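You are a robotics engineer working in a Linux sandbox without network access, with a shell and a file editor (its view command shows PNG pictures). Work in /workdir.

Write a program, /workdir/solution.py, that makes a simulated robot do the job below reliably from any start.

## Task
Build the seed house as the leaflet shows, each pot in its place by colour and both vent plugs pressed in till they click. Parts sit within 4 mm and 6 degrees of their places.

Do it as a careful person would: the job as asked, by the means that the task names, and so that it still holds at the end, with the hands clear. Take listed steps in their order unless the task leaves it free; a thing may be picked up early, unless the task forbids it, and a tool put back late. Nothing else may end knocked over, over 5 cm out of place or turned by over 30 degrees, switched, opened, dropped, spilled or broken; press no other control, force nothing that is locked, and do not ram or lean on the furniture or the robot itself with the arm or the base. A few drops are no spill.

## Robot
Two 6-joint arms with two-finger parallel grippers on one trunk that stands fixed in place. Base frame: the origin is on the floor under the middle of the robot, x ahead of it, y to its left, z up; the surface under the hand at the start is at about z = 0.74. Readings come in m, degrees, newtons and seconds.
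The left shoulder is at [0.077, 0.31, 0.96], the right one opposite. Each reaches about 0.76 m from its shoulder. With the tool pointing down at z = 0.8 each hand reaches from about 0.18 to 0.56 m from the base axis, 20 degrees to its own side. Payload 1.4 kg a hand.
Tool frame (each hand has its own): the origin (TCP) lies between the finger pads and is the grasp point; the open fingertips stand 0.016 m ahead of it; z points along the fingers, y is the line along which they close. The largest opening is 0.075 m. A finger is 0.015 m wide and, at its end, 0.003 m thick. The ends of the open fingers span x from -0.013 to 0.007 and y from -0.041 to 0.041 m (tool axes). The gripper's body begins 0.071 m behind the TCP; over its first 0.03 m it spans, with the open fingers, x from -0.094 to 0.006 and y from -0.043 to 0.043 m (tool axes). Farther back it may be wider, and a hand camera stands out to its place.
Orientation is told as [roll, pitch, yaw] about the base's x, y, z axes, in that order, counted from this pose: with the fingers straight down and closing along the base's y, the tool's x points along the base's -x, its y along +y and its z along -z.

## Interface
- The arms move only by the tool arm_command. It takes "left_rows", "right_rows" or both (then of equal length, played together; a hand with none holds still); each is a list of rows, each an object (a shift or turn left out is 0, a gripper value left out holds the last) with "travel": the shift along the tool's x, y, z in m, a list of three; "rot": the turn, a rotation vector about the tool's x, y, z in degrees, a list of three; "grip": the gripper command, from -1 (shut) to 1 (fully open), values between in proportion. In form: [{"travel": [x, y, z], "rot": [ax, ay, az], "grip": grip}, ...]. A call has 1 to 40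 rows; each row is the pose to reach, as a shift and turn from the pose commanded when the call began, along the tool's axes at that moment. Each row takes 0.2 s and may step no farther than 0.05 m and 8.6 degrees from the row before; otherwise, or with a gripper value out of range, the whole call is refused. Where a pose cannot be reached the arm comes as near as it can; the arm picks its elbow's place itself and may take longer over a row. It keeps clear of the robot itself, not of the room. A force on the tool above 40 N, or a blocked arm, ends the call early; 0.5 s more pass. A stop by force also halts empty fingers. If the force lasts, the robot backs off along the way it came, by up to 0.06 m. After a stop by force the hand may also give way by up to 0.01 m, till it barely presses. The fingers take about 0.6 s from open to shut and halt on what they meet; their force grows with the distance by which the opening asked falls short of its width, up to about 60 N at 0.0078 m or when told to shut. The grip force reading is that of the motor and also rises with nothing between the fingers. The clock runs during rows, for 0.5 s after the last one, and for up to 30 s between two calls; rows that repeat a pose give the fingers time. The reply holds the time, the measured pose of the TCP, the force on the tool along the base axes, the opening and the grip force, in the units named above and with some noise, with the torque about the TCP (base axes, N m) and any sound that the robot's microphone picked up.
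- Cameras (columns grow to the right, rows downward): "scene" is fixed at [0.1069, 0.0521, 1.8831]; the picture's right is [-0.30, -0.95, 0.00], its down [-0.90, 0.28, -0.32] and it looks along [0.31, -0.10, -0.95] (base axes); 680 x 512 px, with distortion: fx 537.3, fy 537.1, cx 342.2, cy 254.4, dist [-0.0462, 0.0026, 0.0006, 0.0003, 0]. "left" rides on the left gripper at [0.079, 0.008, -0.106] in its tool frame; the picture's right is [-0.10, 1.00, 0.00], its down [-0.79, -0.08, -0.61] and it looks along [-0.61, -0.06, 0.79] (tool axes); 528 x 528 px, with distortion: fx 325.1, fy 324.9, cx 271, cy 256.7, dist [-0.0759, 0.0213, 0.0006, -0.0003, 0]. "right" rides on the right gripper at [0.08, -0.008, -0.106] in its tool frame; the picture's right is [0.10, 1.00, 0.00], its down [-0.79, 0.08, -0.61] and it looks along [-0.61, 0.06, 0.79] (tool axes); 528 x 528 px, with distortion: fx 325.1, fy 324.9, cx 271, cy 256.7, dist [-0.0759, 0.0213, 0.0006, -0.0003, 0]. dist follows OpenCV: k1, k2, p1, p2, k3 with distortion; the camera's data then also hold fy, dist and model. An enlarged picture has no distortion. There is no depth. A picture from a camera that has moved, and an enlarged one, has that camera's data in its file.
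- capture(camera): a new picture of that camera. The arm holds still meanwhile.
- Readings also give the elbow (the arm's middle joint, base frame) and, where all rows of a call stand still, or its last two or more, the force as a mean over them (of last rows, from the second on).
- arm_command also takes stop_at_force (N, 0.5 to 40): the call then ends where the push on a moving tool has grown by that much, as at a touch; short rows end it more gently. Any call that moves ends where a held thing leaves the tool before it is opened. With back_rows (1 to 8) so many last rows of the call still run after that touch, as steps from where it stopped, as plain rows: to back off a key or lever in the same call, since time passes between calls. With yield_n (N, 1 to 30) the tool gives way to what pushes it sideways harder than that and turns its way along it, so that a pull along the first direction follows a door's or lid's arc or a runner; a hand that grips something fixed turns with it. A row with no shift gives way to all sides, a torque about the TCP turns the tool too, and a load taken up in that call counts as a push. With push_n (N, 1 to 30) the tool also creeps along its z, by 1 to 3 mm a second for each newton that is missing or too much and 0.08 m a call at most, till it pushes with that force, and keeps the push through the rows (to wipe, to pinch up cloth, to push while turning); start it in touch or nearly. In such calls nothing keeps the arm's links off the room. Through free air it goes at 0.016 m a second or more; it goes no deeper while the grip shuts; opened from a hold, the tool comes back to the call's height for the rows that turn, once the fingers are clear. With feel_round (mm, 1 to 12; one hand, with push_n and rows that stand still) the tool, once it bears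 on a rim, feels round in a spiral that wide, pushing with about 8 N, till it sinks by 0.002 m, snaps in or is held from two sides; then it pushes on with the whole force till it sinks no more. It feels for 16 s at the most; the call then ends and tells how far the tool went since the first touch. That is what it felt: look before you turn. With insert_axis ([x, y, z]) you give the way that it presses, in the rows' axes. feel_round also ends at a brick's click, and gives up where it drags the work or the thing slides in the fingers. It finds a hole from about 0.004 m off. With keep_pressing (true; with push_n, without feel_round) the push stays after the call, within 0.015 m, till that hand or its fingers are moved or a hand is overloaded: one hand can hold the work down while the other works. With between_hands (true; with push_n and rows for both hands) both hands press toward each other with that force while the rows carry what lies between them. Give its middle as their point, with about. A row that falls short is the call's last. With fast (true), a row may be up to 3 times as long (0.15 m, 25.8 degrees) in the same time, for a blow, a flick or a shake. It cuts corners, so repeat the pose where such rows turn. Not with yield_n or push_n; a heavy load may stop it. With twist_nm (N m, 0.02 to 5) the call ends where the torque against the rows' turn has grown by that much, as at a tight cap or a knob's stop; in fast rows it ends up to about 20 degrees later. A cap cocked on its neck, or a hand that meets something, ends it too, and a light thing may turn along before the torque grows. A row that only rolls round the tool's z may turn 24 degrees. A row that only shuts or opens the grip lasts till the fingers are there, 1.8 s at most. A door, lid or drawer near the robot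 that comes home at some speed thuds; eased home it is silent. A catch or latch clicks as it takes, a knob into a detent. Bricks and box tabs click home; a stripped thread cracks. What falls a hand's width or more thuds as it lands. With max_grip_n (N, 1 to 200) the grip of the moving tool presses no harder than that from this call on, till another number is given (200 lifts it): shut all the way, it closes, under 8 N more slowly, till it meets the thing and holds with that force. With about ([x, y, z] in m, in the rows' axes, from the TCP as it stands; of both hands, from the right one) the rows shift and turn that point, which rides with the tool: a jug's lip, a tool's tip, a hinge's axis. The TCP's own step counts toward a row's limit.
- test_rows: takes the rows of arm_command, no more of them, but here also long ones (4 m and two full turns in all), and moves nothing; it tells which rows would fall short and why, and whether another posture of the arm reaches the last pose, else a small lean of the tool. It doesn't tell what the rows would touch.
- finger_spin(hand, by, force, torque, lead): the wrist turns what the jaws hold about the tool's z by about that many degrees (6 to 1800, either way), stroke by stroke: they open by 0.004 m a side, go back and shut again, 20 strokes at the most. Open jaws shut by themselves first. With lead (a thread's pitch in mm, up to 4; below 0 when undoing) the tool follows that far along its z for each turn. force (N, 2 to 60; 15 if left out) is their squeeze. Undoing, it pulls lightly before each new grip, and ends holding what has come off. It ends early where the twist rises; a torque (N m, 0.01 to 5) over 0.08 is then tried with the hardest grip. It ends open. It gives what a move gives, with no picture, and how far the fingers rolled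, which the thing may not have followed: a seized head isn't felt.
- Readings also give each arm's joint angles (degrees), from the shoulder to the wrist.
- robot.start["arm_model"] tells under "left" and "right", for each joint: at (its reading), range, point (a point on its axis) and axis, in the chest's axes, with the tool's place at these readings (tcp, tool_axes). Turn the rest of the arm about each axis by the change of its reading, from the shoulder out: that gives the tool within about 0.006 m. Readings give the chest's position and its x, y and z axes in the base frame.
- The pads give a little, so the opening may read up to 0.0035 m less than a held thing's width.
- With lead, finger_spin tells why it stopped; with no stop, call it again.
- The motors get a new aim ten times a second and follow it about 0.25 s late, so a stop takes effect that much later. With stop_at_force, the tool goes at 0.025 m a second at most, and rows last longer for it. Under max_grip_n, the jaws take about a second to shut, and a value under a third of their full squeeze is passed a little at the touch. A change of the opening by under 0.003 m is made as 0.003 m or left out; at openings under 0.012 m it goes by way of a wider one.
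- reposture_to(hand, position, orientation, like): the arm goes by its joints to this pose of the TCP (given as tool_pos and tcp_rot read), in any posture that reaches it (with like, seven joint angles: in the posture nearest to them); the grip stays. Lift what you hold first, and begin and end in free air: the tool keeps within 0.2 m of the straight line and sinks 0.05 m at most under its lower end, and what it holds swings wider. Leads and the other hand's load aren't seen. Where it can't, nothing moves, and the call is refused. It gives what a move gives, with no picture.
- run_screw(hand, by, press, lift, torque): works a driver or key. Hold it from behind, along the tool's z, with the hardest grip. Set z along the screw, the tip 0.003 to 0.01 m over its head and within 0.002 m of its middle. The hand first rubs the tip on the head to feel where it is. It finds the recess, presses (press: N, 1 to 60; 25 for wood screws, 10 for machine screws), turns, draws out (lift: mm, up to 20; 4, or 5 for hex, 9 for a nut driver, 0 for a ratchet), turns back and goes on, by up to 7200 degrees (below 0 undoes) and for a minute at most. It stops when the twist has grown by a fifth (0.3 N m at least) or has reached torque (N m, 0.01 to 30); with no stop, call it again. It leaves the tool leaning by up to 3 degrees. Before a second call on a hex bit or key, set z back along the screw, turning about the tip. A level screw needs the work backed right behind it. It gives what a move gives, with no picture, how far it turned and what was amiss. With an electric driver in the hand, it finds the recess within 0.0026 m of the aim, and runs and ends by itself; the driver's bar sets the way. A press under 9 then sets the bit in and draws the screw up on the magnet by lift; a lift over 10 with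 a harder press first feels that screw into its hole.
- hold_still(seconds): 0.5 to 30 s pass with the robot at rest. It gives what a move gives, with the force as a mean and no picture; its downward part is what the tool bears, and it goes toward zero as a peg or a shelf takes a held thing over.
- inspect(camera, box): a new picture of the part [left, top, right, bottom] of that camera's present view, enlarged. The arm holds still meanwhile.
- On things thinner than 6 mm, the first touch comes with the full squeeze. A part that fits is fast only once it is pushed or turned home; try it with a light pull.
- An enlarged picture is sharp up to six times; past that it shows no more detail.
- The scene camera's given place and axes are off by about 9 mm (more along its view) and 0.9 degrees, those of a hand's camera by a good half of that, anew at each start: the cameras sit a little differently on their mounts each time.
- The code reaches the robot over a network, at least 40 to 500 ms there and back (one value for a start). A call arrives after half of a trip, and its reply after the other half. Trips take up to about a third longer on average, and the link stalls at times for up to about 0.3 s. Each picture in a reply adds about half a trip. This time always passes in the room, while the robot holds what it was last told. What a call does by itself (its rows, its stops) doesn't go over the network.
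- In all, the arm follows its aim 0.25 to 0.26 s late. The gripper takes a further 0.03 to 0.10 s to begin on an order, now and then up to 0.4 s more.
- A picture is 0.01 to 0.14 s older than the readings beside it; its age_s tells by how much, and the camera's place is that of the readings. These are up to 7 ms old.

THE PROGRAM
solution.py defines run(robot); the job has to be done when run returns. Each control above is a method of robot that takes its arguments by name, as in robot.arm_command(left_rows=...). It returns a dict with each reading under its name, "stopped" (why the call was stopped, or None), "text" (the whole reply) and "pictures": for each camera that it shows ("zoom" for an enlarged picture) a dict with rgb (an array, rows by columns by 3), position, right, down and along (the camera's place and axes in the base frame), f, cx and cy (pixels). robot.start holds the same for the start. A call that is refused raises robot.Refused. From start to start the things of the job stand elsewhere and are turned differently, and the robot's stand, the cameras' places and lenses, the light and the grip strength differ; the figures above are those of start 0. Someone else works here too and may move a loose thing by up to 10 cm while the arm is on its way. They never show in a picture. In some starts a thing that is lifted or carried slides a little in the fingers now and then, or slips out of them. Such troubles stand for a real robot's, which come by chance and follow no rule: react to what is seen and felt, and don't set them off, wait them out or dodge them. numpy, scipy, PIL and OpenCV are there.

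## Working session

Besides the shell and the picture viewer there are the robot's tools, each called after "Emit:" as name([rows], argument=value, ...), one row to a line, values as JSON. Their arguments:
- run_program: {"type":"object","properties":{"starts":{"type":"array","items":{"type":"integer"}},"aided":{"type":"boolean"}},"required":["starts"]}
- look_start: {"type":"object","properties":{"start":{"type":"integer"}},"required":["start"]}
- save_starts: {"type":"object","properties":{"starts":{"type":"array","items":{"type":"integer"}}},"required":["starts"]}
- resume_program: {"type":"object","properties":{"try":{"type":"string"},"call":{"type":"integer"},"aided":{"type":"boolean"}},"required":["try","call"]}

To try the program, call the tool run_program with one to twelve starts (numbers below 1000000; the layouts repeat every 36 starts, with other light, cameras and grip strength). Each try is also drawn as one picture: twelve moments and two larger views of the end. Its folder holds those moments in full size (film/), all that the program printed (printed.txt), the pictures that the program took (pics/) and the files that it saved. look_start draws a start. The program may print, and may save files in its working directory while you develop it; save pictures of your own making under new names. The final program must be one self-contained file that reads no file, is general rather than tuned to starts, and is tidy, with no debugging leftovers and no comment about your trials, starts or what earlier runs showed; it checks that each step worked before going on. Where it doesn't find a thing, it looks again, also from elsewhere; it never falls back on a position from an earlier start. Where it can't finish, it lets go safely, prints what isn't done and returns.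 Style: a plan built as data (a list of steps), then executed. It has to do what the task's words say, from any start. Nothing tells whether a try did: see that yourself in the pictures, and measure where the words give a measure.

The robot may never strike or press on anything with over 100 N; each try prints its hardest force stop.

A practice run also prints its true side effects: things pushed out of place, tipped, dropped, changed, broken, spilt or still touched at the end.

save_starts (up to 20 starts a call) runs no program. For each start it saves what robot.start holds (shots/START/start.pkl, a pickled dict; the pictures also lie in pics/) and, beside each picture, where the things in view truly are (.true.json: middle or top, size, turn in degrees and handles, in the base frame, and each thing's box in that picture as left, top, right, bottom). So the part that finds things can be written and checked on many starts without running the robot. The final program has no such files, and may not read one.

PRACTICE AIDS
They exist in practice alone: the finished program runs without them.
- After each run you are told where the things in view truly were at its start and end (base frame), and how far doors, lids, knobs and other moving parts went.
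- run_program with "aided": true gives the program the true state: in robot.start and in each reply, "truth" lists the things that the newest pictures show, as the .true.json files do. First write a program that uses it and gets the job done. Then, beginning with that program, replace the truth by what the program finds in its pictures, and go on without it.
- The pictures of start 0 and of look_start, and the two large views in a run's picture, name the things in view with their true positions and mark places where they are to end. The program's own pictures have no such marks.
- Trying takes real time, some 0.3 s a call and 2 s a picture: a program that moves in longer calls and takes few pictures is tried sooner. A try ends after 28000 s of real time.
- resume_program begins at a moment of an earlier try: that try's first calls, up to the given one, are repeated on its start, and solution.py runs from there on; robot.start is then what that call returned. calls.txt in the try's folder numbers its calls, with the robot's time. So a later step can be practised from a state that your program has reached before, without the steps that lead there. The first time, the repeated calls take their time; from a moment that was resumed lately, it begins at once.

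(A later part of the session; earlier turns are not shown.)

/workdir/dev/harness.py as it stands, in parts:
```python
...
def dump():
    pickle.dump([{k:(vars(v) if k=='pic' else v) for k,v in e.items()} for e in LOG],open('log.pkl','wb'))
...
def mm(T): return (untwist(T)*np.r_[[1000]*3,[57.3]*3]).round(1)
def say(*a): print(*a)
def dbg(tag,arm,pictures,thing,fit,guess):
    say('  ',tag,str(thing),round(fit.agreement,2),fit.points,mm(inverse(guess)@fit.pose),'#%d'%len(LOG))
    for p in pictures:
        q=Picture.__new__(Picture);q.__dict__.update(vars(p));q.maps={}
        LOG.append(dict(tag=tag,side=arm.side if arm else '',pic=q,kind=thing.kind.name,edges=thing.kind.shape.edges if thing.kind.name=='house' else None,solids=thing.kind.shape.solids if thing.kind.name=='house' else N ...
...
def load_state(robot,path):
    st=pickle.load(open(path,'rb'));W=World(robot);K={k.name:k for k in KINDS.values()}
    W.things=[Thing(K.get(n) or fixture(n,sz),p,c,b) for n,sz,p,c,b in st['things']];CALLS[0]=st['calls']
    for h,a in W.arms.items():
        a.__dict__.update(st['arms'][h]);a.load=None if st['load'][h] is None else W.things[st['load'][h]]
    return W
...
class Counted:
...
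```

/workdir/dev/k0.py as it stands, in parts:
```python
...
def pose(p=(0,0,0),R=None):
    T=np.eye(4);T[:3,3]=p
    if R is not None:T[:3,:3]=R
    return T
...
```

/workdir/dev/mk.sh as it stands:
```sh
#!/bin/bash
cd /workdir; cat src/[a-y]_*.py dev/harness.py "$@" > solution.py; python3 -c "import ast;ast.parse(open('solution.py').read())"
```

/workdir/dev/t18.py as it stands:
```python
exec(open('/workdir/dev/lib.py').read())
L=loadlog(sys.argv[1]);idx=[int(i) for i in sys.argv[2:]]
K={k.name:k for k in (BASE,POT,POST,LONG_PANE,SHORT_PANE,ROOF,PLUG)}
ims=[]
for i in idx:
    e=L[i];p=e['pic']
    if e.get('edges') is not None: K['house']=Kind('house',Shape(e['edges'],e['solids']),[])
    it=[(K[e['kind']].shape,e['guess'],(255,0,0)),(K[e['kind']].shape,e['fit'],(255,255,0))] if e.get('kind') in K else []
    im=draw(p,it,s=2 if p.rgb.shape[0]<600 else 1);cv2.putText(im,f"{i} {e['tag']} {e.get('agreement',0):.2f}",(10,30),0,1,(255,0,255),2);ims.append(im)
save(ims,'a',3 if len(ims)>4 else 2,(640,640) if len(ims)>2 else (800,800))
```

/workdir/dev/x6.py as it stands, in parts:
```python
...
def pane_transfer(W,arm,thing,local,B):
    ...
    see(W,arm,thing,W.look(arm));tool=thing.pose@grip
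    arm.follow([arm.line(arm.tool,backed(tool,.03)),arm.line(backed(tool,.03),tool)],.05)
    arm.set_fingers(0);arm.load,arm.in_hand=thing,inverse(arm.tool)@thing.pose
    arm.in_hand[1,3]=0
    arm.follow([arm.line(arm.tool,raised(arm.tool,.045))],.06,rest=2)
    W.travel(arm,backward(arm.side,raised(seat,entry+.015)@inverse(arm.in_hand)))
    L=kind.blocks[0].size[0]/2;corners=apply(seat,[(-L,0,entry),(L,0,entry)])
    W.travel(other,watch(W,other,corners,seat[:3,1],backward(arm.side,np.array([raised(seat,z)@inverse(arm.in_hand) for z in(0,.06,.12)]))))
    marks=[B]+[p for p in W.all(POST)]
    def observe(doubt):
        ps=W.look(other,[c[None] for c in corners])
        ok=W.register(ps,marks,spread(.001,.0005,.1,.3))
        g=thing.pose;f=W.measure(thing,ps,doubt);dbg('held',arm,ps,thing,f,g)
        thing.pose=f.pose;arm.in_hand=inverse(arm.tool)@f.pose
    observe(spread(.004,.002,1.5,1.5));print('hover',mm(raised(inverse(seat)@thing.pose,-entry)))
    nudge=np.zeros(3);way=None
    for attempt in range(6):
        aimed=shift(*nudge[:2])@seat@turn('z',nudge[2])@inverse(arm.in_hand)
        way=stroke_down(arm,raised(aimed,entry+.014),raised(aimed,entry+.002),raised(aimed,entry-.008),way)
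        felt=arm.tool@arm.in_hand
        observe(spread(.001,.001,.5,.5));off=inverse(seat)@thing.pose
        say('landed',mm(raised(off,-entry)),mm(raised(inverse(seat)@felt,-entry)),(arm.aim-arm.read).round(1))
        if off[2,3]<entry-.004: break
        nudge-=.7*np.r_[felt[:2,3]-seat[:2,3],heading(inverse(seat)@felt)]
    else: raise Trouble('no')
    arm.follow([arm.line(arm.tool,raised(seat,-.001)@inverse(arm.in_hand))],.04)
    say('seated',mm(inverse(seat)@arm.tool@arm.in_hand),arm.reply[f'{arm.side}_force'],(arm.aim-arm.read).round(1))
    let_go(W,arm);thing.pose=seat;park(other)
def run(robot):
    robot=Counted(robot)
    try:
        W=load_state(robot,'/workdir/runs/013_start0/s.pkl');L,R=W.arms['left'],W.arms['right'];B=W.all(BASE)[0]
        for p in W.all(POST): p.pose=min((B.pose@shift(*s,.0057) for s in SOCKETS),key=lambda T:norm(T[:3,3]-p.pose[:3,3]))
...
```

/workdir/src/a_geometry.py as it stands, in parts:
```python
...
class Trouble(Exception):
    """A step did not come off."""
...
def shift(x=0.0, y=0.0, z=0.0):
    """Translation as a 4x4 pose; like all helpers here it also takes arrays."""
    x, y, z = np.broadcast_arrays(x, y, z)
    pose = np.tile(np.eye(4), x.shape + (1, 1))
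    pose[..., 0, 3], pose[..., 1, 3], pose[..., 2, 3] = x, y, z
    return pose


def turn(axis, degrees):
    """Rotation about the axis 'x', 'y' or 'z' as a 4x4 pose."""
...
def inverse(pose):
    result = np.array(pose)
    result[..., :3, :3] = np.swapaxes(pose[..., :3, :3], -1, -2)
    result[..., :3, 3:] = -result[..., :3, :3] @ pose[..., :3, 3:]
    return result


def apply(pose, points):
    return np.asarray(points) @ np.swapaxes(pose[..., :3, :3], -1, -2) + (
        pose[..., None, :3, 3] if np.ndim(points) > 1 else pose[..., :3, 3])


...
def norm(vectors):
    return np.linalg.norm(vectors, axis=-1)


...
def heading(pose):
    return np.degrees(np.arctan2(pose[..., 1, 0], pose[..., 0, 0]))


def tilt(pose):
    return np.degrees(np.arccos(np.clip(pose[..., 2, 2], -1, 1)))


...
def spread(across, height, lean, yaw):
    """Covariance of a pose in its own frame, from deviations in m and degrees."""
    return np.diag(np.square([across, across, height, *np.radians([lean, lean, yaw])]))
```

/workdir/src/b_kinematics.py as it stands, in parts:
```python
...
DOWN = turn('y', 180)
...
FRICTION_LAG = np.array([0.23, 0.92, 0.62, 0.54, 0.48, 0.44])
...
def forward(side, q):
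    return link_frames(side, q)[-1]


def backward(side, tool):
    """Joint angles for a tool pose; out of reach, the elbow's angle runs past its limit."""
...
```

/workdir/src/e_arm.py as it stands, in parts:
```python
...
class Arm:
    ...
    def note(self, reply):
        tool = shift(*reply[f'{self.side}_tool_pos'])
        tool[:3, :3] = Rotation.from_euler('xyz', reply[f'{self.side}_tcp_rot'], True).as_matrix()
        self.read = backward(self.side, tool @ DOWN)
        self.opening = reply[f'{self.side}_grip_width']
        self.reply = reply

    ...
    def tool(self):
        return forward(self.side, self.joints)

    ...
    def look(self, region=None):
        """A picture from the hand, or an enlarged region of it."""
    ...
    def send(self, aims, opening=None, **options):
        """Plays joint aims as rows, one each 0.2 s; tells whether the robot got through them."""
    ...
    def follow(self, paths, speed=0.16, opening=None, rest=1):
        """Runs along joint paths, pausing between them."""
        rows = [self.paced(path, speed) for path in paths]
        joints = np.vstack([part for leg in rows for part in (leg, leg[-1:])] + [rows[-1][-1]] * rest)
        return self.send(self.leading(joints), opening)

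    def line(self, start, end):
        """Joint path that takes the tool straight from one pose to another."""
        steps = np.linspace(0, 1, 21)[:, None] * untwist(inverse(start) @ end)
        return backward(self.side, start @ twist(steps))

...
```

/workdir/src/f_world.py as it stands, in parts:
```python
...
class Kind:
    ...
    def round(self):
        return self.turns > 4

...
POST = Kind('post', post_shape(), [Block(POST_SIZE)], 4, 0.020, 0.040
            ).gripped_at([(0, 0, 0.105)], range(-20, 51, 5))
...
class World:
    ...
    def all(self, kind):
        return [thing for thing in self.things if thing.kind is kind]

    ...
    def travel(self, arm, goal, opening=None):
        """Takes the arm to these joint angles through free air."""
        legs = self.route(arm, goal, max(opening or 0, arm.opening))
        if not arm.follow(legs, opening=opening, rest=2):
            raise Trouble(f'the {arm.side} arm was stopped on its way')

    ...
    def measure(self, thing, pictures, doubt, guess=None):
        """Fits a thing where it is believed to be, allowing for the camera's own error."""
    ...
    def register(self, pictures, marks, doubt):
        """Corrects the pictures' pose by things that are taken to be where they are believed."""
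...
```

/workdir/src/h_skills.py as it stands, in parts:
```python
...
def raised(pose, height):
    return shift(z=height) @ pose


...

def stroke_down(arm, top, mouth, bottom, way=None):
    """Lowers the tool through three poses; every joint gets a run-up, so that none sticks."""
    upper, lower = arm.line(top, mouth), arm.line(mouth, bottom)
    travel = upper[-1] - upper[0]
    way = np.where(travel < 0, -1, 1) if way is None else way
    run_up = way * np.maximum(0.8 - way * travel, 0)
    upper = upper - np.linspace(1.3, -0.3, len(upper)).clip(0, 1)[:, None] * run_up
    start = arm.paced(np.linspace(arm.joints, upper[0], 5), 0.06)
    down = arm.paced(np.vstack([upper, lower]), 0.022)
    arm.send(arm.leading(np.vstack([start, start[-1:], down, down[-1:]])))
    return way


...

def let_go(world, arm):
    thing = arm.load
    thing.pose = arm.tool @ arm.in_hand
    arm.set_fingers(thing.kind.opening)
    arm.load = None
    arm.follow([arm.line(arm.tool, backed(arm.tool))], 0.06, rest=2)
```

Emit:
resume_program(try="013_start0", call=168)

```text
start 0: the program ran to its end; ended at 456 s after 42 calls; force stops 0; side effects: none; picture: runs/016_start0/film.png
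truly, at the start (base frame, m): seed house base middle [0.5, -0.016, 0.754], turned 17.0 degrees; seedling pot middle [0.279, 0.008, 0.763], turned 113.0 degrees; seedling pot middle [0.476, 0.172, 0.763], turned -38.0 degrees; seedling pot middle [0.371, 0.35, 0.763], turned 139.0 degrees; seedling pot middle [0.503, 0.279, 0.763], turned 78.0 degrees; seedling pot middle [0.402, 0.271, 0.763], turned -133.0 degrees; seedling pot middle [0.312, 0.174, 0.763], turned 158.0 degrees; corner post middle [0.447, -0.399, 0.808], turned -92.0 degrees; corner post middle [0.499, -0.402, 0.808], turned -92.0 degrees; corner post middle [0.395, -0.397, 0.808], turned -92.0 degrees; corner post middle [0.343, -0.395, 0.808], turned -92.0 degrees; long pane middle [0.436, -0.294, 0.796], turned -5.0 degrees; long pane middle [0.439, -0.258, 0.796], turned -5.0 degrees; short pane middle [0.442, -0.223, 0.796], turned -5.0 degrees; short pane middle [0.445, -0.187, 0.796], turned -5.0 degrees; seed house roof middle [0.544, 0.467, 0.758], turned -71.0 degrees
truly, at the end (base frame, m): seed house base middle [0.426, -0.016, 0.754], turned 2.0 degrees; seedling pot middle [0.279, 0.008, 0.763], turned 113.0 degrees; seedling pot middle [0.49, -0.044, 0.773], turned -58.0 degrees; seedling pot middle [0.371, 0.35, 0.763], turned 139.0 degrees; seedling pot middle [0.503, 0.279, 0.763], turned 78.0 degrees; seedling pot middle [0.402, 0.271, 0.763], turned -133.0 degrees; seedling pot middle [0.425, 0.017, 0.773], turned 163.0 degrees; corner post middle [0.528, 0.063, 0.808], turned -88.0 degrees; corner post middle [0.533, -0.087, 0.808], turned -88.0 degrees; corner post middle [0.318, 0.055, 0.808], turned 2.0 degrees; corner post middle [0.324, -0.094, 0.808], turned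 -89.0 degrees; long pane middle [0.436, -0.294, 0.796], turned -5.0 degrees; long pane middle [0.439, -0.258, 0.796], turned -5.0 degrees; short pane middle [0.442, -0.223, 0.796], turned -5.0 degrees; short pane middle [0.445, -0.187, 0.796], turned -5.0 degrees; seed house roof middle [0.544, 0.467, 0.758], turned -71.0 degrees
lag [ 0.23  0.99 -0.    0.54  0.36  0.47]
1 0.1
[[ 0.06  0.09  0.14  0.15  0.06  0.04  0.13  0.04]
 [ 0.17  0.26  0.2  -0.01  0.01  0.19  0.48 -0.03]
 [ 0.25  0.14 -0.18  0.1   0.13  0.02  0.09  0.02]
 [ 0.3   0.25  0.21  0.02 -0.07  0.08  0.5  -0.04]
 [-0.03  0.27  0.01  0.    0.09  0.29 -0.03  0.08]
 [ 0.05  0.07  0.06  0.26  0.26  0.07  0.05  0.03]] [0.33 0.51 0.22 0.09 0.48 0.43]
lag [0.13 0.95 0.06 0.45 0.59 0.52]
1 0.25
[[ 0.06  0.25  0.33  0.2   0.19  0.29  0.24  0.35]
 [ 0.17  0.44  0.13  0.45  0.2   0.55  0.12  0.11]
 [ 0.27  0.23  0.53 -0.11  0.2   0.12  0.37  0.27]
 [ 0.29  0.22  0.1   0.38  0.13  0.47  0.23  0.15]
 [ 0.18  0.46  0.13  0.2   0.47  0.28  0.23  0.12]
 [ 0.4   0.09  0.16  0.43  0.1   0.12  0.55  0.15]] [0.23 0.78 0.19 0.46 0.53 0.52]
lag [-0.18 -0.83 -0.48  0.02 -0.51 -0.27]
-1 0.1
[[ 0.04  0.11  0.1   0.03  0.14  0.16  0.01  0.1 ]
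 [-0.08  0.1  -0.05  0.12  0.19 -0.12  0.26  0.31]
 [ 0.25 -0.02  0.42  0.12 -0.1   0.25 -0.05 -0.11]
 [-0.16  0.09 -0.06  0.06  0.19 -0.14  0.18  0.3 ]
 [-0.    0.11  0.08  0.09  0.15 -0.    0.5  -0.03]
 [ 0.04  0.01  0.11 -0.06  0.44  0.06  0.02  0.02]] [-0.28 -0.9  -0.52 -0.32 -0.42 -0.42]
lag [-0.18 -0.88 -0.43 -0.44 -0.54 -0.34]
-1 0.25
[[ 0.21  0.24  0.32  0.13  0.38  0.17  0.31  0.2 ]
 [ 0.41  0.13  0.01  0.45  0.51  0.06  0.14  0.13]
 [ 0.11  0.3   0.28  0.33  0.2   0.24  0.22  0.55]
 [ 0.67  0.03  0.1   0.28  0.57 -0.01  0.2   0.13]
 [ 0.38  0.02  0.31  0.56  0.01  0.3   0.23  0.2 ]
 [ 0.11  0.19  0.26  0.44  0.33  0.01  0.37  0.21]] [-0.22 -1.05 -0.19 -0.46 -0.54 -0.42]
creep [-0.07 -0.09  0.04 -0.03 -0.06  0.02]
```

```bash
cd /workdir && python3 - <<'E'
s=open('src/h_skills.py').read()
a=s.index('def stroke_down');b=s.index('def let_go')
s=s[:a]+'''def line_up(arm, mouth, play):
    """Trims single joints till turning the shoulder alone would take the load into the mouth."""
    way = np.sign(arm.aim - arm.read)
    for count in range(20):
        off = inverse(mouth) @ forward(arm.side, arm.joints + 0.01 * np.eye(7, 6)) @ arm.in_hand
        misses = np.c_[off[:, :2, 3] / play[:2], heading(off) / play[2], off[:, 2, 3]]
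        misses = np.vstack([100 * (misses[:6] - misses[6]), misses[6]])
        misses = (misses - np.outer(misses[:, 3] / misses[1, 3], misses[1]))[:, :3]
        if norm(misses[6]) < 1 + count / 25:
            say('lined up', count, misses[6] * play * [1000, 1000, 1])
            return True
        step, left = np.zeros(6), misses[6]
        for _ in range(2):
            steps = -(misses[:6] @ left) / (norm(misses[:6]) ** 2 + 0.5)
            costs = norm(left + steps[:, None] * misses[:6]) + 0.25 * (steps * way < 0)
            joint = 2 + np.argmin(costs[2:])
            step[joint], left = step[joint] + steps[joint], left + steps[joint] * misses[joint]
            if norm(left) < 0.7:
                break
        arm.send([arm.aim + step + 1.5 * FRICTION_LAG * np.sign(step) * (step * way < 0)] * 2)
        way = np.where(step == 0, way, np.sign(step))
    say('not lined up')
    return False


def shoulder_turn(arm, joints, height):
    """How far the shoulder alone has to turn to bring the load to this height."""
    levels = (forward(arm.side, joints + np.outer([0, 1], np.eye(6)[1])) @ arm.in_hand)[:, 2, 3]
    return (height - levels[0]) / (levels[1] - levels[0])


def hover(arm, mouth, height):
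    """Joint angles from which the shoulder alone lowers the load into the mouth."""
    joints = backward(arm.side, mouth @ inverse(arm.in_hand))
    return joints + np.eye(6)[1] * shoulder_turn(arm, joints, mouth[2, 3] + height)


def dip(arm, height):
    """Lowers the load by the shoulder, while friction holds the other joints."""
    angle = shoulder_turn(arm, arm.joints, height)
    start = arm.read + (arm.aim - arm.read) * [1, 0, 0.5, 0.5, 0.5, 0.5]
    start[1] += FRICTION_LAG[1]
    arm.send(start + np.outer([0, 0.2, 0.4, 0.6, 0.8, 1, 1], angle * np.eye(6)[1]))


'''+s[b:]
open('src/h_skills.py','w').write(s)
s=open('dev/x6.py').read()
a=s.index("    marks=[B]");b=s.index("    arm.follow([arm.line(arm.tool,raised(seat,-.001)")
s=s[:a]+'''    marks=[B]+[p for p in W.all(POST)]
    pair=[min(W.all(POST),key=lambda p:norm(p.pose[:2,3]-c[:2])) for c in corners]
    def observe(doubt):
        ps=W.look(other,[c[None] for c in corners])
        ok=W.register(ps,marks,spread(.001,.0005,.1,.3))
        g=thing.pose;f=W.measure(thing,ps,doubt);dbg('held',arm,ps,thing,f,g)
        thing.pose=f.pose;arm.in_hand=inverse(arm.tool)@f.pose
        res=[]
        for p,x,z in zip(pair,(-L,L),ps[1:]):
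            f=W.measure(p,[ps[0],z],spread(.0004,.0002,1.2,1));dbg('post',arm,[z],p,f,p.pose)
            res.append((apply(thing.pose,[x,0,0])-apply(f.pose,[0,0,.125]))@seat[:3,:3]*1000)
        print('corners',*res);return np.array(res)
    mouth=raised(seat,entry-.001);doubt=spread(.004,.002,1.5,1.5)
    for attempt in range(8):
        arm.follow([np.linspace(arm.joints,hover(arm,mouth,.009),5)],.04)
        observe(doubt);doubt=spread(.001,.001,.5,.5)
        off=inverse(mouth)@forward(arm.side,arm.joints+np.eye(6)[1]*shoulder_turn(arm,arm.joints,mouth[2,3]))@arm.in_hand;print('hover',mm(off))
        if norm(off[:2,3])>.004 or tilt(off)>1.2: continue
        if not line_up(arm,mouth,np.array([.002,.0007,.4])): continue
        q=arm.read.copy();dip(arm,mouth[2,3]-.007);print('dip',arm.read-q,mm(inverse(mouth)@arm.tool@arm.in_hand))
        c=observe(doubt)
        if (abs(c[:,0])<8.5).all() and (abs(c[:,1])<1.5).all() and (c[:,2]<-4).all(): break
    else: raise Trouble('no')
'''+s[b:]
open('dev/x6.py','w').write(s)
E
dev/mk.sh dev/x6.py
```

```text
(no output)
```

Emit:
resume_program(try="013_start0", call=168)

```text
start 0: the program crashed; ended at 548 s after 107 calls; force stops 0; side effects: sh pane1 is still touched; picture: runs/017_start0/film.png
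truly, at the start (base frame, m): seed house base middle [0.5, -0.016, 0.754], turned 17.0 degrees; seedling pot middle [0.279, 0.008, 0.763], turned 113.0 degrees; seedling pot middle [0.476, 0.172, 0.763], turned -38.0 degrees; seedling pot middle [0.371, 0.35, 0.763], turned 139.0 degrees; seedling pot middle [0.503, 0.279, 0.763], turned 78.0 degrees; seedling pot middle [0.402, 0.271, 0.763], turned -133.0 degrees; seedling pot middle [0.312, 0.174, 0.763], turned 158.0 degrees; corner post middle [0.447, -0.399, 0.808], turned -92.0 degrees; corner post middle [0.499, -0.402, 0.808], turned -92.0 degrees; corner post middle [0.395, -0.397, 0.808], turned -92.0 degrees; corner post middle [0.343, -0.395, 0.808], turned -92.0 degrees; long pane middle [0.436, -0.294, 0.796], turned -5.0 degrees; long pane middle [0.439, -0.258, 0.796], turned -5.0 degrees; short pane middle [0.442, -0.223, 0.796], turned -5.0 degrees; short pane middle [0.445, -0.187, 0.796], turned -5.0 degrees; seed house roof middle [0.544, 0.467, 0.758], turned -71.0 degrees
truly, at the end (base frame, m): seed house base middle [0.426, -0.016, 0.754], turned 2.0 degrees; seedling pot middle [0.279, 0.008, 0.763], turned 113.0 degrees; seedling pot middle [0.49, -0.044, 0.773], turned -58.0 degrees; seedling pot middle [0.371, 0.35, 0.763], turned 139.0 degrees; seedling pot middle [0.503, 0.279, 0.763], turned 78.0 degrees; seedling pot middle [0.402, 0.271, 0.763], turned -133.0 degrees; seedling pot middle [0.424, 0.017, 0.773], turned 163.0 degrees; corner post middle [0.528, 0.062, 0.809], turned -87.0 degrees; corner post middle [0.534, -0.087, 0.808], turned -87.0 degrees; corner post middle [0.316, 0.055, 0.809], turned 2.0 degrees; corner post middle [0.324, -0.094, 0.808], turned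 -89.0 degrees; long pane middle [0.429, -0.091, 0.818], turned 2.0 degrees; long pane middle [0.423, 0.057, 0.909], turned 3.0 degrees; short pane middle [0.442, -0.223, 0.796], turned -5.0 degrees; short pane middle [0.445, -0.187, 0.796], turned -5.0 degrees; seed house roof middle [0.544, 0.467, 0.758], turned -71.0 degrees
[0.5 0.7 0.2 1.2 0.8 0.6] #105
corners [10.69  2.07  2.82] [-9.07  2.85  4.55]
hover [-1.4  0.5 -0.  -0.1 -0.2  0.1]
lined up 4 [ 0.1   0.21 -0.31]
dip [-0.02  2.37  0.44 -0.34  0.07  0.06] [-1.1 -0.9 -8.3 -0.8  0.4 -0.4]
   register house 0.55 831 [ 5.1 -0.2  4.4  0.2 -1.2  0.4] #106
   held long pane 0.85 217 [ 1.2  0.4  0.7  0.2 -0.1  0.1] #109
   post post 0.83 304 [ 0.9 -0.   0.1  0.2 -2.3 -0.7] #112
   post post 0.88 277 [0.7 0.9 0.2 1.7 0.9 0.3] #113
corners [10.35  0.2  -7.99] [-8.44  1.58 -9.34]
   register house 0.88 866 [ 5.6  1.2  5.8  0.2 -1.   0.1] #114
   held long pane 0.92 200 [-1.4 -0.2 -1.9  0.1  0.3 -0.4] #117
   post post 0.92 224 [ 0.3 -0.1  0.1 -0.1 -0.2  0. ] #120
   post post 0.91 301 [ 0.1  0.1  0.1 -0.2 -0.3  0.5] #121
corners [4.23 0.63 4.67] [-7.19 -0.71  4.23]
hover [-2.6 -0.4 -0.   0.1  0.6 -0.3]
lined up 4 [-1.34  0.44  0.06]
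dip [-0.09  0.82 -0.09  0.05  0.27 -0.18] [-1.2  0.2  0.4  0.3  0.5  0.2]
   register house 0.87 851 [ 5.7  1.3  5.9  0.2 -1.   0.1] #122
   held long pane 0.89 204 [-0.2 -0.5  1.8 -0.1 -0.1  0.4] #125
   post post 0.92 222 [ 0.2 -0.1  0.1 -0.1 -0.1  0. ] #128
   post post 0.93 285 [ 0.   0.2  0.1 -0.1 -0.2  0.6] #129
corners [ 4.74 -1.37  1.77] [-6.95  0.25  0.5 ]
   register house 0.86 887 [ 5.7  1.3  5.8  0.2 -1.1  0.2] #130
   held long pane 0.89 203 [-1.   0.3 -1.4 -0.   0.3 -0.1] #133
   post post 0.94 224 [ 0.2 -0.1  0.1 -0.  -0.1 -0.1] #136
   post post 0.91 295 [ 0.1  0.1  0.1 -0.  -0.2  0.5] #137
corners [ 5.52 -0.11  2.52] [-6.25 -1.37  2.47]
hover [-1.1 -1.  -0.  -0.   0.3 -0.3]
lined up 4 [-0.73 -0.49  0.24]
dip [ 0.04  1.14  0.35 -0.18  0.01  0.05] [-2.7 -1.5 -8.8 -0.7  0.6  0.3]
   register house 0.51 834 [ 5.7 -0.7  3.6 -0.  -1.   0.2] #138
   held long pane 0.83 213 [ 1.7 -0.1  2.5 -0.1 -0.4  0.2] #141
   post post 0.79 308 [ 0.3  0.   0.1  0.8 -2.5 -0.1] #144
   post post 0.8 275 [0.8 0.9 0.2 2.  1.5 0.4] #145
corners [10.23 -0.85 -6.95] [-10.97   2.52  -7.77]
Traceback (most recent call last):
  File "solution.py", line 1286, in run
    pane_transfer(W,R,lp[1],standing(0,.075,0,.028),B)
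    ~~~~~~~~~~~~~^^^^^^^^^^^^^^^^^^^^^^^^^^^^^^^^^^^^^
  File "solution.py", line 1274, in pane_transfer
    else: raise Trouble('no')
          ^^^^^^^^^^^^^^^^^^^
<run_path>.Trouble: no
```

```bash
cd /workdir && grep -v '^   ' runs/017_start0/printed.txt | head -60; python3 dev/t18.py runs/017_start0 138 139 140 130 131 132
```

```text
== right long pane score 14.1 lean 15.0 [0.   0.   0.09] call 168
watch 966 [0.51 0.09 1.05] [-11.82  70.45  34.9   80.58 -66.42 -74.78]
corners [2.91 2.43 2.36] [-9.11  0.67  3.2 ]
hover [-4.   1.5  0.  -0.3  0.2 -0.4]
corners [7.91 0.4  4.69] [-4.19  0.63  8.05]
hover [ 0.3  0.2  0.  -0.3 -0.   0.2]
lined up 0 [0.33 0.19 0.15]
dip [-0.15  2.18  0.14 -0.38  0.2  -0.06] [ 0.1 -0.6 -8.3 -0.5  0.8  0.1]
corners [ 6.38 -0.48 -7.07] [-5.63 -0.52 -9.87]
seated [-1.5 -1.   0.6 -0.1  0.3 -0.1] [1.0, 0.4, 3.7] [ 0.1  1.   0.8 -1.2 -0.4 -0.2]
== right long pane score 12.3 lean 30.0 [0.   0.   0.09] call 191
watch 1330 [0.31 0.2  1.  ] [   5.48   11.33  148.99   -5.01  -54.22 -103.98]
corners [2.37 1.51 2.98] [-9.6   0.9  -0.19]
hover [-4.1  1.   0.   0.4  1.1 -0.1]
corners [3.47 1.64 1.19] [-8.53 -0.66  0.92]
hover [-3.  -1.1 -0.  -0.1  0.3  0.2]
lined up 4 [ 0.34 -0.24  0.28]
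dip [-0.09  1.15  0.28 -0.19 -0.07 -0.08] [ 0.1 -2.7 -8.5 -0.8  0.1  0.2]
corners [10.49 -1.77 -8.17] [-11.64   1.67  -5.81]
corners [5.5  0.26 3.59] [-6.25 -0.62  2.38]
hover [-1.1 -0.6 -0.  -0.1  0.7 -0.2]
lined up 1 [-0.2  -0.06 -0.24]
dip [-0.05  1.81  0.44 -0.21  0.03  0.05] [ -2.   -2.6 -12.7  -1.1   1.7  -0.4]
corners [10.51 -1.08 -9.76] [ -5.69  -0.04 -14.57]
corners [7.17 0.53 1.19] [-6.21 -0.04 -0.9 ]
hover [-0.2  0.1 -0.   0.3  0.7 -0.2]
lined up 0 [-0.24  0.06 -0.24]
dip [ 0.06  0.88  0.43 -0.6   0.03 -0.01] [-0.8  0.6 -8.  -0.1  1.1 -0.2]
corners [10.11  1.11 -5.91] [-6.68  0.05 -8.75]
corners [ 9.85  0.25 -1.43] [-5.9  -0.06 -0.66]
hover [-0.4  0.3  0.   0.2 -0.2 -0. ]
lined up 0 [-0.4   0.26 -0.02]
dip [ 0.1   0.79  0.45 -0.37 -0.13  0.09] [-1.8 -0.3 -8.6 -0.4  0.3 -0. ]
corners [10.33  0.37 -6.84] [-8.59  1.39 -7.42]
corners [10.69  2.07  2.82] [-9.07  2.85  4.55]
hover [-1.4  0.5 -0.  -0.1 -0.2  0.1]
lined up 4 [ 0.1   0.21 -0.31]
dip [-0.02  2.37  0.44 -0.34  0.07  0.06] [-1.1 -0.9 -8.3 -0.8  0.4 -0.4]
corners [10.35  0.2  -7.99] [-8.44  1.58 -9.34]
corners [4.23 0.63 4.67] [-7.19 -0.71  4.23]
hover [-2.6 -0.4 -0.   0.1  0.6 -0.3]
lined up 4 [-1.34  0.44  0.06]
dip [-0.09  0.82 -0.09  0.05  0.27 -0.18] [-1.2  0.2  0.4  0.3  0.5  0.2]
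corners [ 4.74 -1.37  1.77] [-6.95  0.25  0.5 ]
corners [ 5.52 -0.11  2.52] [-6.25 -1.37  2.47]
hover [-1.1 -1.  -0.  -0.   0.3 -0.3]
lined up 4 [-0.73 -0.49  0.24]
dip [ 0.04  1.14  0.35 -0.18  0.01  0.05] [-2.7 -1.5 -8.8 -0.7  0.6  0.3]
corners [10.23 -0.85 -6.95] [-10.97   2.52  -7.77]
Traceback (most recent call last):
  File "solution.py", line 1286, in run
  File "solution.py", line 1274, in pane_transfer
<run_path>.Trouble: no
```

View /workdir/pics/a.png

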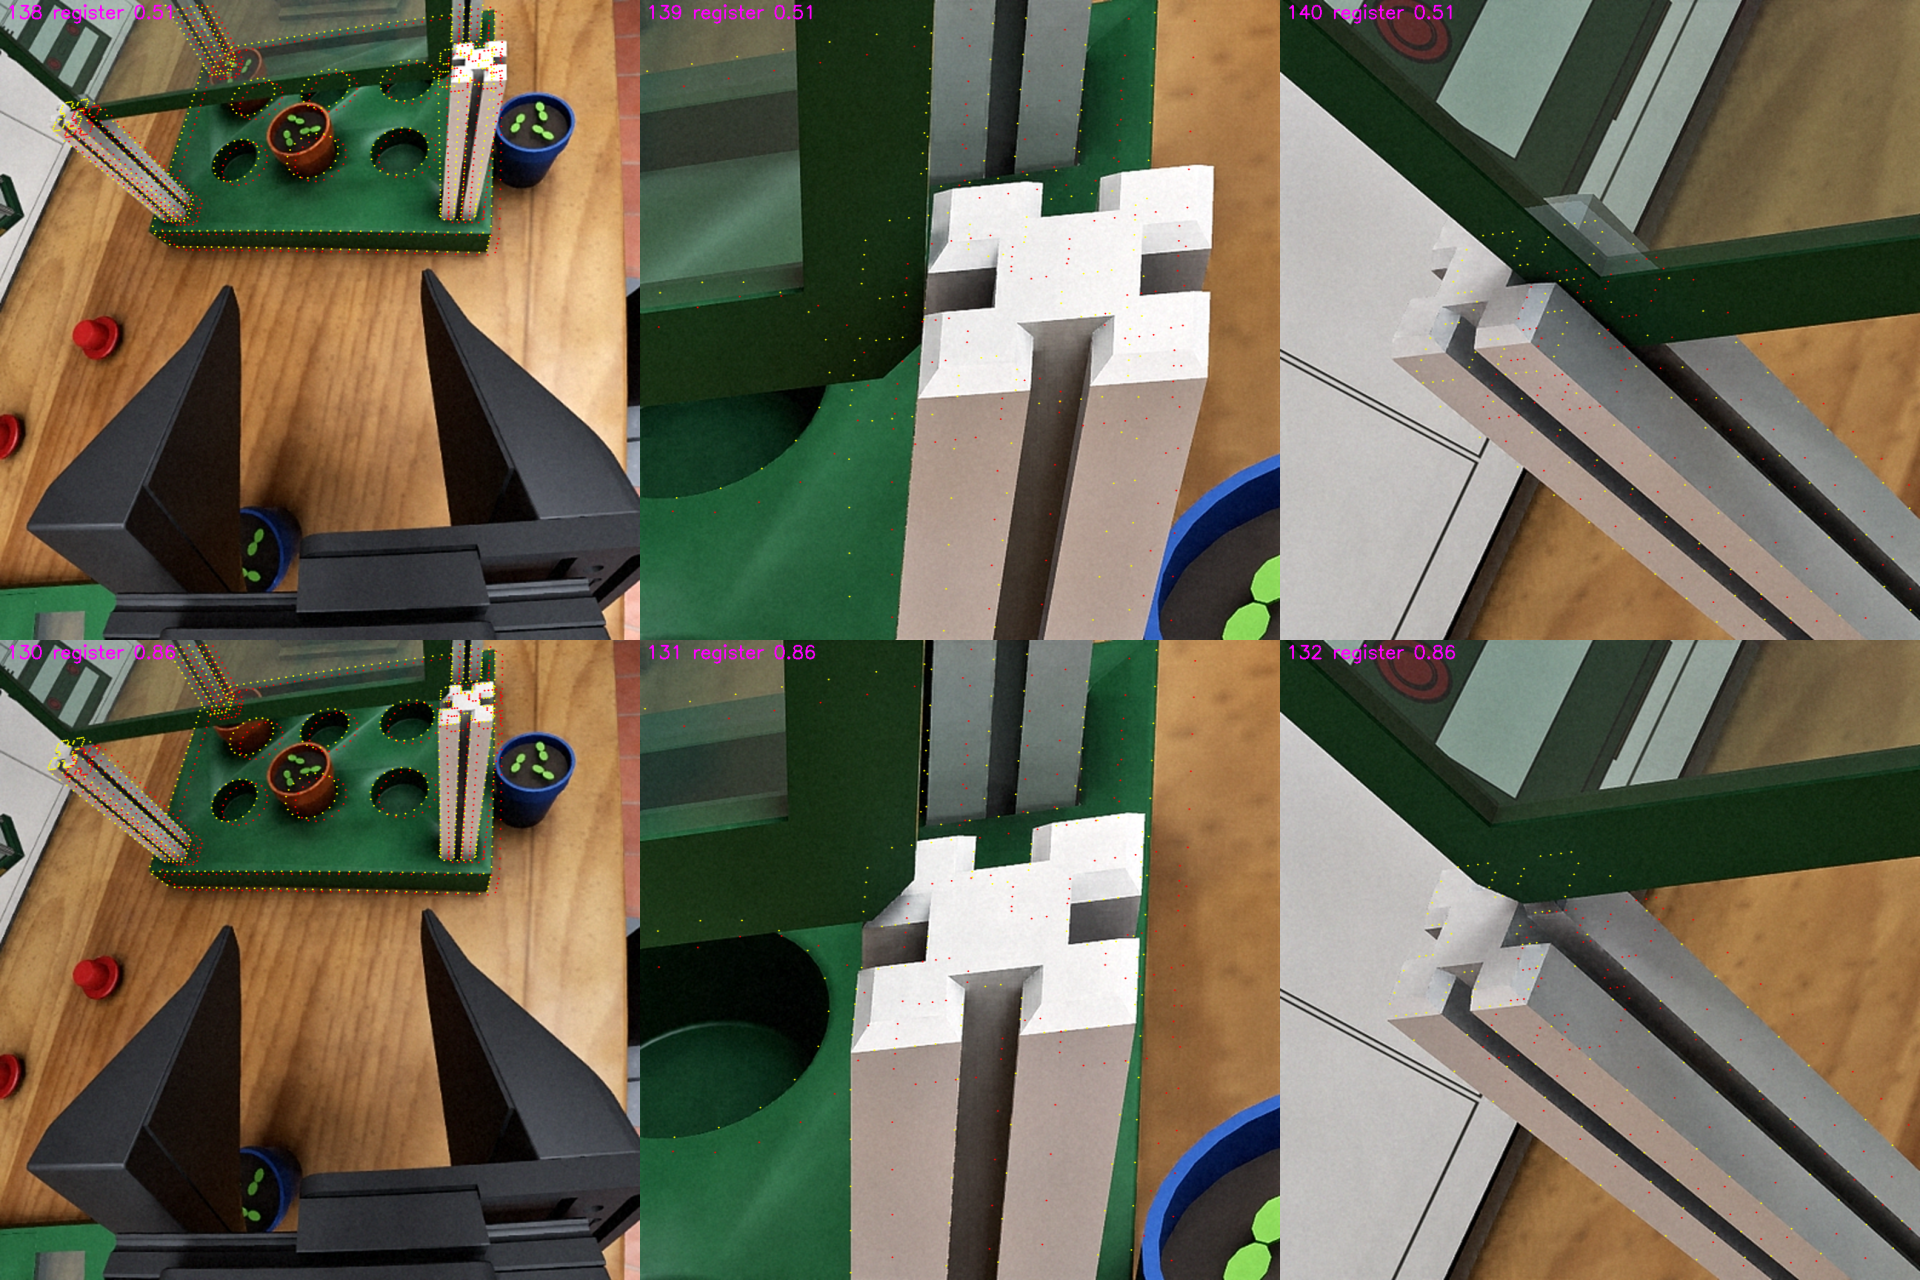

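```bash
cd /workdir && cat > dev/x7.py <<'E'
def run(robot):
    robot=Counted(robot)
    W=load_state(robot,'/workdir/runs/013_start0/s.pkl');L,R=W.arms['left'],W.arms['right']
    T=shift(.42,.06,.99)@turn('y',-30)@DOWN
    q0=backward('right',T);W.travel(R,q0);print(q0,R.read,R.reply['right_joint angles'],R.reply['right_tool_pos'],R.reply['right_tcp_rot'])
    ja=lambda:np.delete(R.reply['right_joint angles'],2)
    E2=np.eye(6)[1]
    for keep in (1,.5,0):
      for rows in (5,12):
        for rep in range(2):
            R.follow([np.linspace(R.joints,q0-E2*3+[0,0,rep*2-1,0,0,0],5)],.05);R.follow([np.linspace(R.joints,q0,5)],.04)
            lag=R.aim-R.read;a=ja();err=R.joints-q0
            start=R.read+(R.aim-R.read)*np.array([1,1,keep,keep,keep,keep]);R.send([start]*2);b=ja();r=R.read.copy()
            R.send(start+np.outer(np.r_[np.arange(1,rows+1)/rows,1],2*E2))
            print(keep,rows,'lag',lag.round(1),'relax',(b-a).round(1),'dip',(ja()-b).round(1),(R.read-r).round(1),'lag',(R.aim-R.read).round(1))
E
dev/mk.sh dev/x7.py
```

```text
(no output)
```

Emit:
resume_program(try="013_start0", call=168)

```text
start 0: the program ran to its end; ended at 501 s after 49 calls; force stops 0; side effects: none; picture: runs/018_start0/film.png
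truly, at the start (base frame, m): seed house base middle [0.5, -0.016, 0.754], turned 17.0 degrees; seedling pot middle [0.279, 0.008, 0.763], turned 113.0 degrees; seedling pot middle [0.476, 0.172, 0.763], turned -38.0 degrees; seedling pot middle [0.371, 0.35, 0.763], turned 139.0 degrees; seedling pot middle [0.503, 0.279, 0.763], turned 78.0 degrees; seedling pot middle [0.402, 0.271, 0.763], turned -133.0 degrees; seedling pot middle [0.312, 0.174, 0.763], turned 158.0 degrees; corner post middle [0.447, -0.399, 0.808], turned -92.0 degrees; corner post middle [0.499, -0.402, 0.808], turned -92.0 degrees; corner post middle [0.395, -0.397, 0.808], turned -92.0 degrees; corner post middle [0.343, -0.395, 0.808], turned -92.0 degrees; long pane middle [0.436, -0.294, 0.796], turned -5.0 degrees; long pane middle [0.439, -0.258, 0.796], turned -5.0 degrees; short pane middle [0.442, -0.223, 0.796], turned -5.0 degrees; short pane middle [0.445, -0.187, 0.796], turned -5.0 degrees; seed house roof middle [0.544, 0.467, 0.758], turned -71.0 degrees
truly, at the end (base frame, m): seed house base middle [0.426, -0.016, 0.754], turned 2.0 degrees; seedling pot middle [0.279, 0.008, 0.763], turned 113.0 degrees; seedling pot middle [0.49, -0.044, 0.773], turned -58.0 degrees; seedling pot middle [0.371, 0.35, 0.763], turned 139.0 degrees; seedling pot middle [0.503, 0.279, 0.763], turned 78.0 degrees; seedling pot middle [0.402, 0.271, 0.763], turned -133.0 degrees; seedling pot middle [0.425, 0.017, 0.773], turned 163.0 degrees; corner post middle [0.528, 0.063, 0.808], turned -88.0 degrees; corner post middle [0.533, -0.087, 0.808], turned -88.0 degrees; corner post middle [0.318, 0.055, 0.808], turned 2.0 degrees; corner post middle [0.324, -0.094, 0.808], turned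 -89.0 degrees; long pane middle [0.436, -0.294, 0.796], turned -5.0 degrees; long pane middle [0.439, -0.258, 0.796], turned -5.0 degrees; short pane middle [0.442, -0.223, 0.796], turned -5.0 degrees; short pane middle [0.445, -0.187, 0.796], turned -5.0 degrees; seed house roof middle [0.544, 0.467, 0.758], turned -71.0 degrees
[ 48.82  47.81  35.56  75.81 -22.11  44.71] [ 49.5   47.09  35.42  73.76 -21.81  44.25] [49.5, 47.0, 0.0, 35.5, 73.7, 111.8, 44.2] [0.4205, 0.0708, 0.9989] [2.5, -31.7, -0.1]
1 5 lag [-0.3  0.8  0.1  0.   0.3 -0.3] relax [0. 0. 0. 0. 0. 0.] dip [ 0.   1.7  1.2 -0.6  0.   0. ] [-0.   1.7  1.1 -0.5  0.2  0. ] lag [-0.2  1.  -0.8  0.3  0.3 -0.4]
1 5 lag [ 0.   1.7 -1.3  0.5  0.2  0.4] relax [0. 0. 0. 0. 0. 0.] dip [ 0.   2.7 -0.5  0.2  0.   0.2] [ 0.   2.8 -0.7  0.3  0.   0.2] lag [ 0.   0.7 -0.3  0.1  0.1  0.2]
1 12 lag [ 0.1 -0.   0.7 -0.5  0.3 -0.2] relax [0.  0.1 0.  0.  0.  0. ] dip [ 0.   1.2  0.9 -0.5 -0.1  0. ] [-0.   1.3  1.  -0.5  0.1 -0.1] lag [ 0.1  0.7 -0.2  0.   0.1 -0.2]
1 12 lag [-0.3  0.9 -0.8 -0.1 -0.  -0.3] relax [-0.1  0.1  0.   0.   0.   0. ] dip [-0.1  1.9 -0.8  0.   0.   0. ] [-0.1  1.9 -0.7 -0.  -0.1 -0.1] lag [-0.2  1.  -0.  -0.1  0.  -0.2]
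0.5 5 lag [ 0.2  1.  -0.6  0.3 -0.4 -0. ] relax [0. 0. 0. 0. 0. 0.] dip [ 0.   2.7 -0.3  0.5  0.   0. ] [ 0.   2.5 -0.2  0.3  0.1 -0.1] lag [ 0.2  0.5 -0.3 -0.1 -0.2 -0. ]
0.5 5 lag [-0.1  0.4  0.1 -0.1  0.2 -0. ] relax [0.  0.1 0.  0.  0.  0. ] dip [ 0.   1.2  0.9 -0.7  0.   0. ] [-0.1  1.2  0.9 -0.6  0.1 -0.1] lag [-0.   1.1 -0.8  0.5 -0.1  0.1]
0.5 12 lag [-0.3  1.  -0.5  0.2  0.3 -0.4] relax [-0.1  0.1  0.7 -0.4  0.   0. ] dip [ 0.   1.8  0.1 -0.1 -0.1  0. ] [-0.   1.8  0.2 -0.2  0.   0.1] lag [-0.2  1.  -0.9  0.5  0.1 -0.2]
0.5 12 lag [-0.   1.5 -1.4  0.6  0.1  0.2] relax [ 0.1  0.5 -0.3  0.1  0.   0. ] dip [-0.1  2.3  0.   0.1 -0.1  0. ] [-0.1  2.2  0.1 -0.   0.2 -0. ] lag [ 0.   0.8 -0.6  0.2 -0.   0.2]
0 5 lag [ 0.2  1.4 -1.1  0.6 -0.   0.5] relax [ 0.   0.2  0.8 -0.3  0.  -0.1] dip [ 0.   1.9  0.3 -0.2  0.   0.1] [ 0.   1.6  0.8 -0.4 -0.   0.1] lag [ 0.2  1.6 -1.7  0.9  0.   0. ]
0 5 lag [-0.1  0.4  0.3 -0.4  0.2  0.3] relax [ 0.   0.   0.5 -0.1  0.   0. ] dip [ 0.   1.1  0.3 -0.4  0.   0. ] [ 0.   1.2  0.2 -0.3  0.   0. ] lag [-0.1  1.3 -0.8  0.5  0.  -0. ]
0 12 lag [-0.1  1.4 -0.9  0.5 -0.2 -0.2] relax [-0.1  0.1  1.9 -0.8  0.  -0.1] dip [ 0.   3.  -2.2  1.1 -0.1  0. ] [-0.   2.9 -2.   0.9  0.1 -0. ] lag [-0.1  0.4  0.3 -0.1 -0.1  0. ]
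0 12 lag [ 0.2  0.8  0.1 -0.3  0.3 -0.2] relax [ 0.1  0.1  0.6 -0.1  0.2  0.1] dip [ 0.   1.8  0.1 -0.1 -0.2 -0.1] [-0.   2.  -0.4  0.1  0.2 -0.1] lag [ 0.1  0.6  0.  -0.2  0.  -0.1]
```

```bash
cd /workdir && cat > dev/x7.py <<'E'
def run(robot):
    robot=Counted(robot)
    W=load_state(robot,'/workdir/runs/013_start0/s.pkl');L,R=W.arms['left'],W.arms['right']
    print(L.read,robot.start['left_joint angles'])
    T=shift(.42,.06,.99)@turn('y',-30)@DOWN
    q0=backward('right',T);W.travel(R,q0)
    ja=lambda:np.delete(R.reply['right_joint angles'],2)*[1,1,1,1,-1,1]+[0,0,0,0,90,0]
    def rep(q):
        tool=forward('right',q);ang=Rotation.from_matrix((tool@DOWN)[:3,:3]).as_euler('xyz',True);t=R.reply['time_s']
        R.note(robot.reposture_to(hand='right',position=tool[:3,3].tolist(),orientation=ang.tolist(),like=[q[0],q[1],0,q[2],q[3],90-q[4],q[5]]));R.aim=q.copy();return round(R.reply['time_s']-t,1)
    E2=np.eye(6)[1];q=R.aim.copy()
    for i in range(4):
        a=ja();q=q+E2*2*(-1)**i;t=rep(q);print('J2',t,(ja()-a).round(1),'lag',(q-ja()).round(1))
    print(R.reply['text'][:400])
    for sign in (1,-1):
        q=q+sign*2.5;t=rep(q);print('lag',t,(q-ja()).round(1));out=[]
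        for i in range(8):
            a=R.read.copy();q=q+sign*.12;rep(q);out.append(R.read-a)
        print(np.array(out).T*sign,(q-ja()).round(1))
E
dev/mk.sh dev/x7.py
```

```text
(no output)
```

Emit:
resume_program(try="013_start0", call=168)

```text
start 0: the program ran to its end; ended at 417 s after 23 calls; force stops 0; side effects: none; picture: runs/019_start0/film.png
truly, at the start (base frame, m): seed house base middle [0.5, -0.016, 0.754], turned 17.0 degrees; seedling pot middle [0.279, 0.008, 0.763], turned 113.0 degrees; seedling pot middle [0.476, 0.172, 0.763], turned -38.0 degrees; seedling pot middle [0.371, 0.35, 0.763], turned 139.0 degrees; seedling pot middle [0.503, 0.279, 0.763], turned 78.0 degrees; seedling pot middle [0.402, 0.271, 0.763], turned -133.0 degrees; seedling pot middle [0.312, 0.174, 0.763], turned 158.0 degrees; corner post middle [0.447, -0.399, 0.808], turned -92.0 degrees; corner post middle [0.499, -0.402, 0.808], turned -92.0 degrees; corner post middle [0.395, -0.397, 0.808], turned -92.0 degrees; corner post middle [0.343, -0.395, 0.808], turned -92.0 degrees; long pane middle [0.436, -0.294, 0.796], turned -5.0 degrees; long pane middle [0.439, -0.258, 0.796], turned -5.0 degrees; short pane middle [0.442, -0.223, 0.796], turned -5.0 degrees; short pane middle [0.445, -0.187, 0.796], turned -5.0 degrees; seed house roof middle [0.544, 0.467, 0.758], turned -71.0 degrees
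truly, at the end (base frame, m): seed house base middle [0.426, -0.016, 0.754], turned 2.0 degrees; seedling pot middle [0.279, 0.008, 0.763], turned 113.0 degrees; seedling pot middle [0.49, -0.044, 0.773], turned -58.0 degrees; seedling pot middle [0.371, 0.35, 0.763], turned 139.0 degrees; seedling pot middle [0.503, 0.279, 0.763], turned 78.0 degrees; seedling pot middle [0.402, 0.271, 0.763], turned -133.0 degrees; seedling pot middle [0.425, 0.017, 0.773], turned 163.0 degrees; corner post middle [0.528, 0.063, 0.808], turned -88.0 degrees; corner post middle [0.533, -0.087, 0.808], turned -88.0 degrees; corner post middle [0.318, 0.055, 0.808], turned 2.0 degrees; corner post middle [0.324, -0.094, 0.808], turned -89.0 degrees; long pane middle [0.436, -0.294, 0.796], turned -5.0 degrees; long pane middle [0.439, -0.258, 0.796], turned -5.0 degrees; short pane middle [0.442, -0.223, 0.796], turned -5.0 degrees; short pane middle [0.445, -0.187, 0.796], turned -5.0 degrees; seed house roof middle [0.544, 0.467, 0.758], turned -71.0 degrees
[ 41.77  -5.44 111.03  60.7   -0.68   6.48] [-41.9, -5.8, 0.0, 111.3, 61.0, 89.4, -6.5]
J2 1.1 [ 0.   2.1  0.2 -0.2 -0.1  0.2] lag [ 0.3  0.5 -0.2  0.  -0.4  0.2]
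J2 1.1 [ 0.1 -0.4  0.3 -0.2 -0.1 -0.1] lag [ 0.2 -1.1 -0.5  0.2 -0.3  0.3]
J2 1.2 [ 0.  -0.1 -0.3  0.2  0.   0.1] lag [ 0.2  1.  -0.2  0.  -0.3  0.2]
J2 1.2 [ 0.1  0.1  0.4  0.  -0.1  0. ] lag [ 0.1 -1.1 -0.6  0.  -0.2  0.2]
time_s: 396.8
left_tool_pos: [0.2501, 0.4751, 0.9709]
left_tcp_rot: [1.0, -13.4, 35.2]
left_force: [0.6, 0.5, -0.6]
left_wrist_torque: [0.03, -0.05, 0.0]
left_grip_width: 0.0619
left_grip_force: 0.0
left_joint angles: [-41.9, -5.8, 0.0, 111.3, 61.1, 89.4, -6.5]
left_elbow: [0.0549, 0.296, 1.223]
right_tool_pos: [0.4212, 0.0716, 0.9811]
right_tcp_rot: [0.7, -30.5, 0.5]
right_force: [1.4, 1.4, -0.7]
lag 1.2 [0.2 0.8 0.1 0.6 0.4 0.4]
[[ 0.06  0.07  0.01  0.11  0.24  0.11  0.18  0.01]
 [ 0.31 -0.13  0.17 -0.03  0.9   0.04 -0.08  0.1 ]
 [ 0.02  0.65  0.1   0.28 -0.84  0.97  0.2   0.02]
 [ 0.64 -0.23  0.14 -0.11  0.94 -0.37  0.02  0.08]
 [ 0.23  0.16  0.18  0.29 -0.06 -0.02  0.03  0.5 ]
 [-0.07  0.06  0.04  0.05  0.17  0.12  0.21  0.06]] [ 0.4  0.7 -0.6  0.6  0.2  0.6]
lag 1.1 [-0.3 -1.4 -0.6 -0.4 -0.3 -0.3]
[[ 0.2   0.13  0.18  0.13  0.12  0.15  0.04  0.05]
 [ 0.2   0.39  0.06  0.19  0.01  1.08 -0.2   0.05]
 [ 2.   -0.8  -0.12  0.57  0.05 -1.5   0.9   2.16]
 [-0.18  0.53  0.2   0.01  0.09  1.23 -0.53 -0.84]
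 [-0.02  0.17  0.01 -0.    0.13  0.23  0.41  0.04]
 [ 0.1  -0.01  0.21  0.14  0.25  0.27 -0.07 -0.01]] [-0.3 -0.5  1.4 -0.7 -0.4 -0.3]
```

```bash
cd /workdir && cat > dev/x7.py <<'E'
def run(robot):
    robot=Counted(robot)
    W=load_state(robot,'/workdir/runs/013_start0/s.pkl');L,R=W.arms['left'],W.arms['right']
    T=shift(.38,-.15,1.0)@turn('y',-25)@DOWN
    q0=backward('right',T);W.travel(R,q0);print(q0)
    ja=lambda:np.delete(R.reply['right_joint angles'],2)*[1,1,1,1,-1,1]+[0,0,0,0,90,0]
    rng=np.random.default_rng(1);D=[]
    for i in range(70):
        q=q0+(rng.uniform(-1,1,6) if i>=10 else 0)
        R.send([q-3.5,q-3.5,q-2.5,q-1.6,q-.9,q-.4,q,q,q]);D.append((q,R.read.copy(),ja(),R.reply['time_s']))
        if i<14: print((q-R.read).round(2),(q-ja()).round(1))
    pickle.dump(D,open('d.pkl','wb'))
E
dev/mk.sh dev/x7.py
```

```text
(no output)
```

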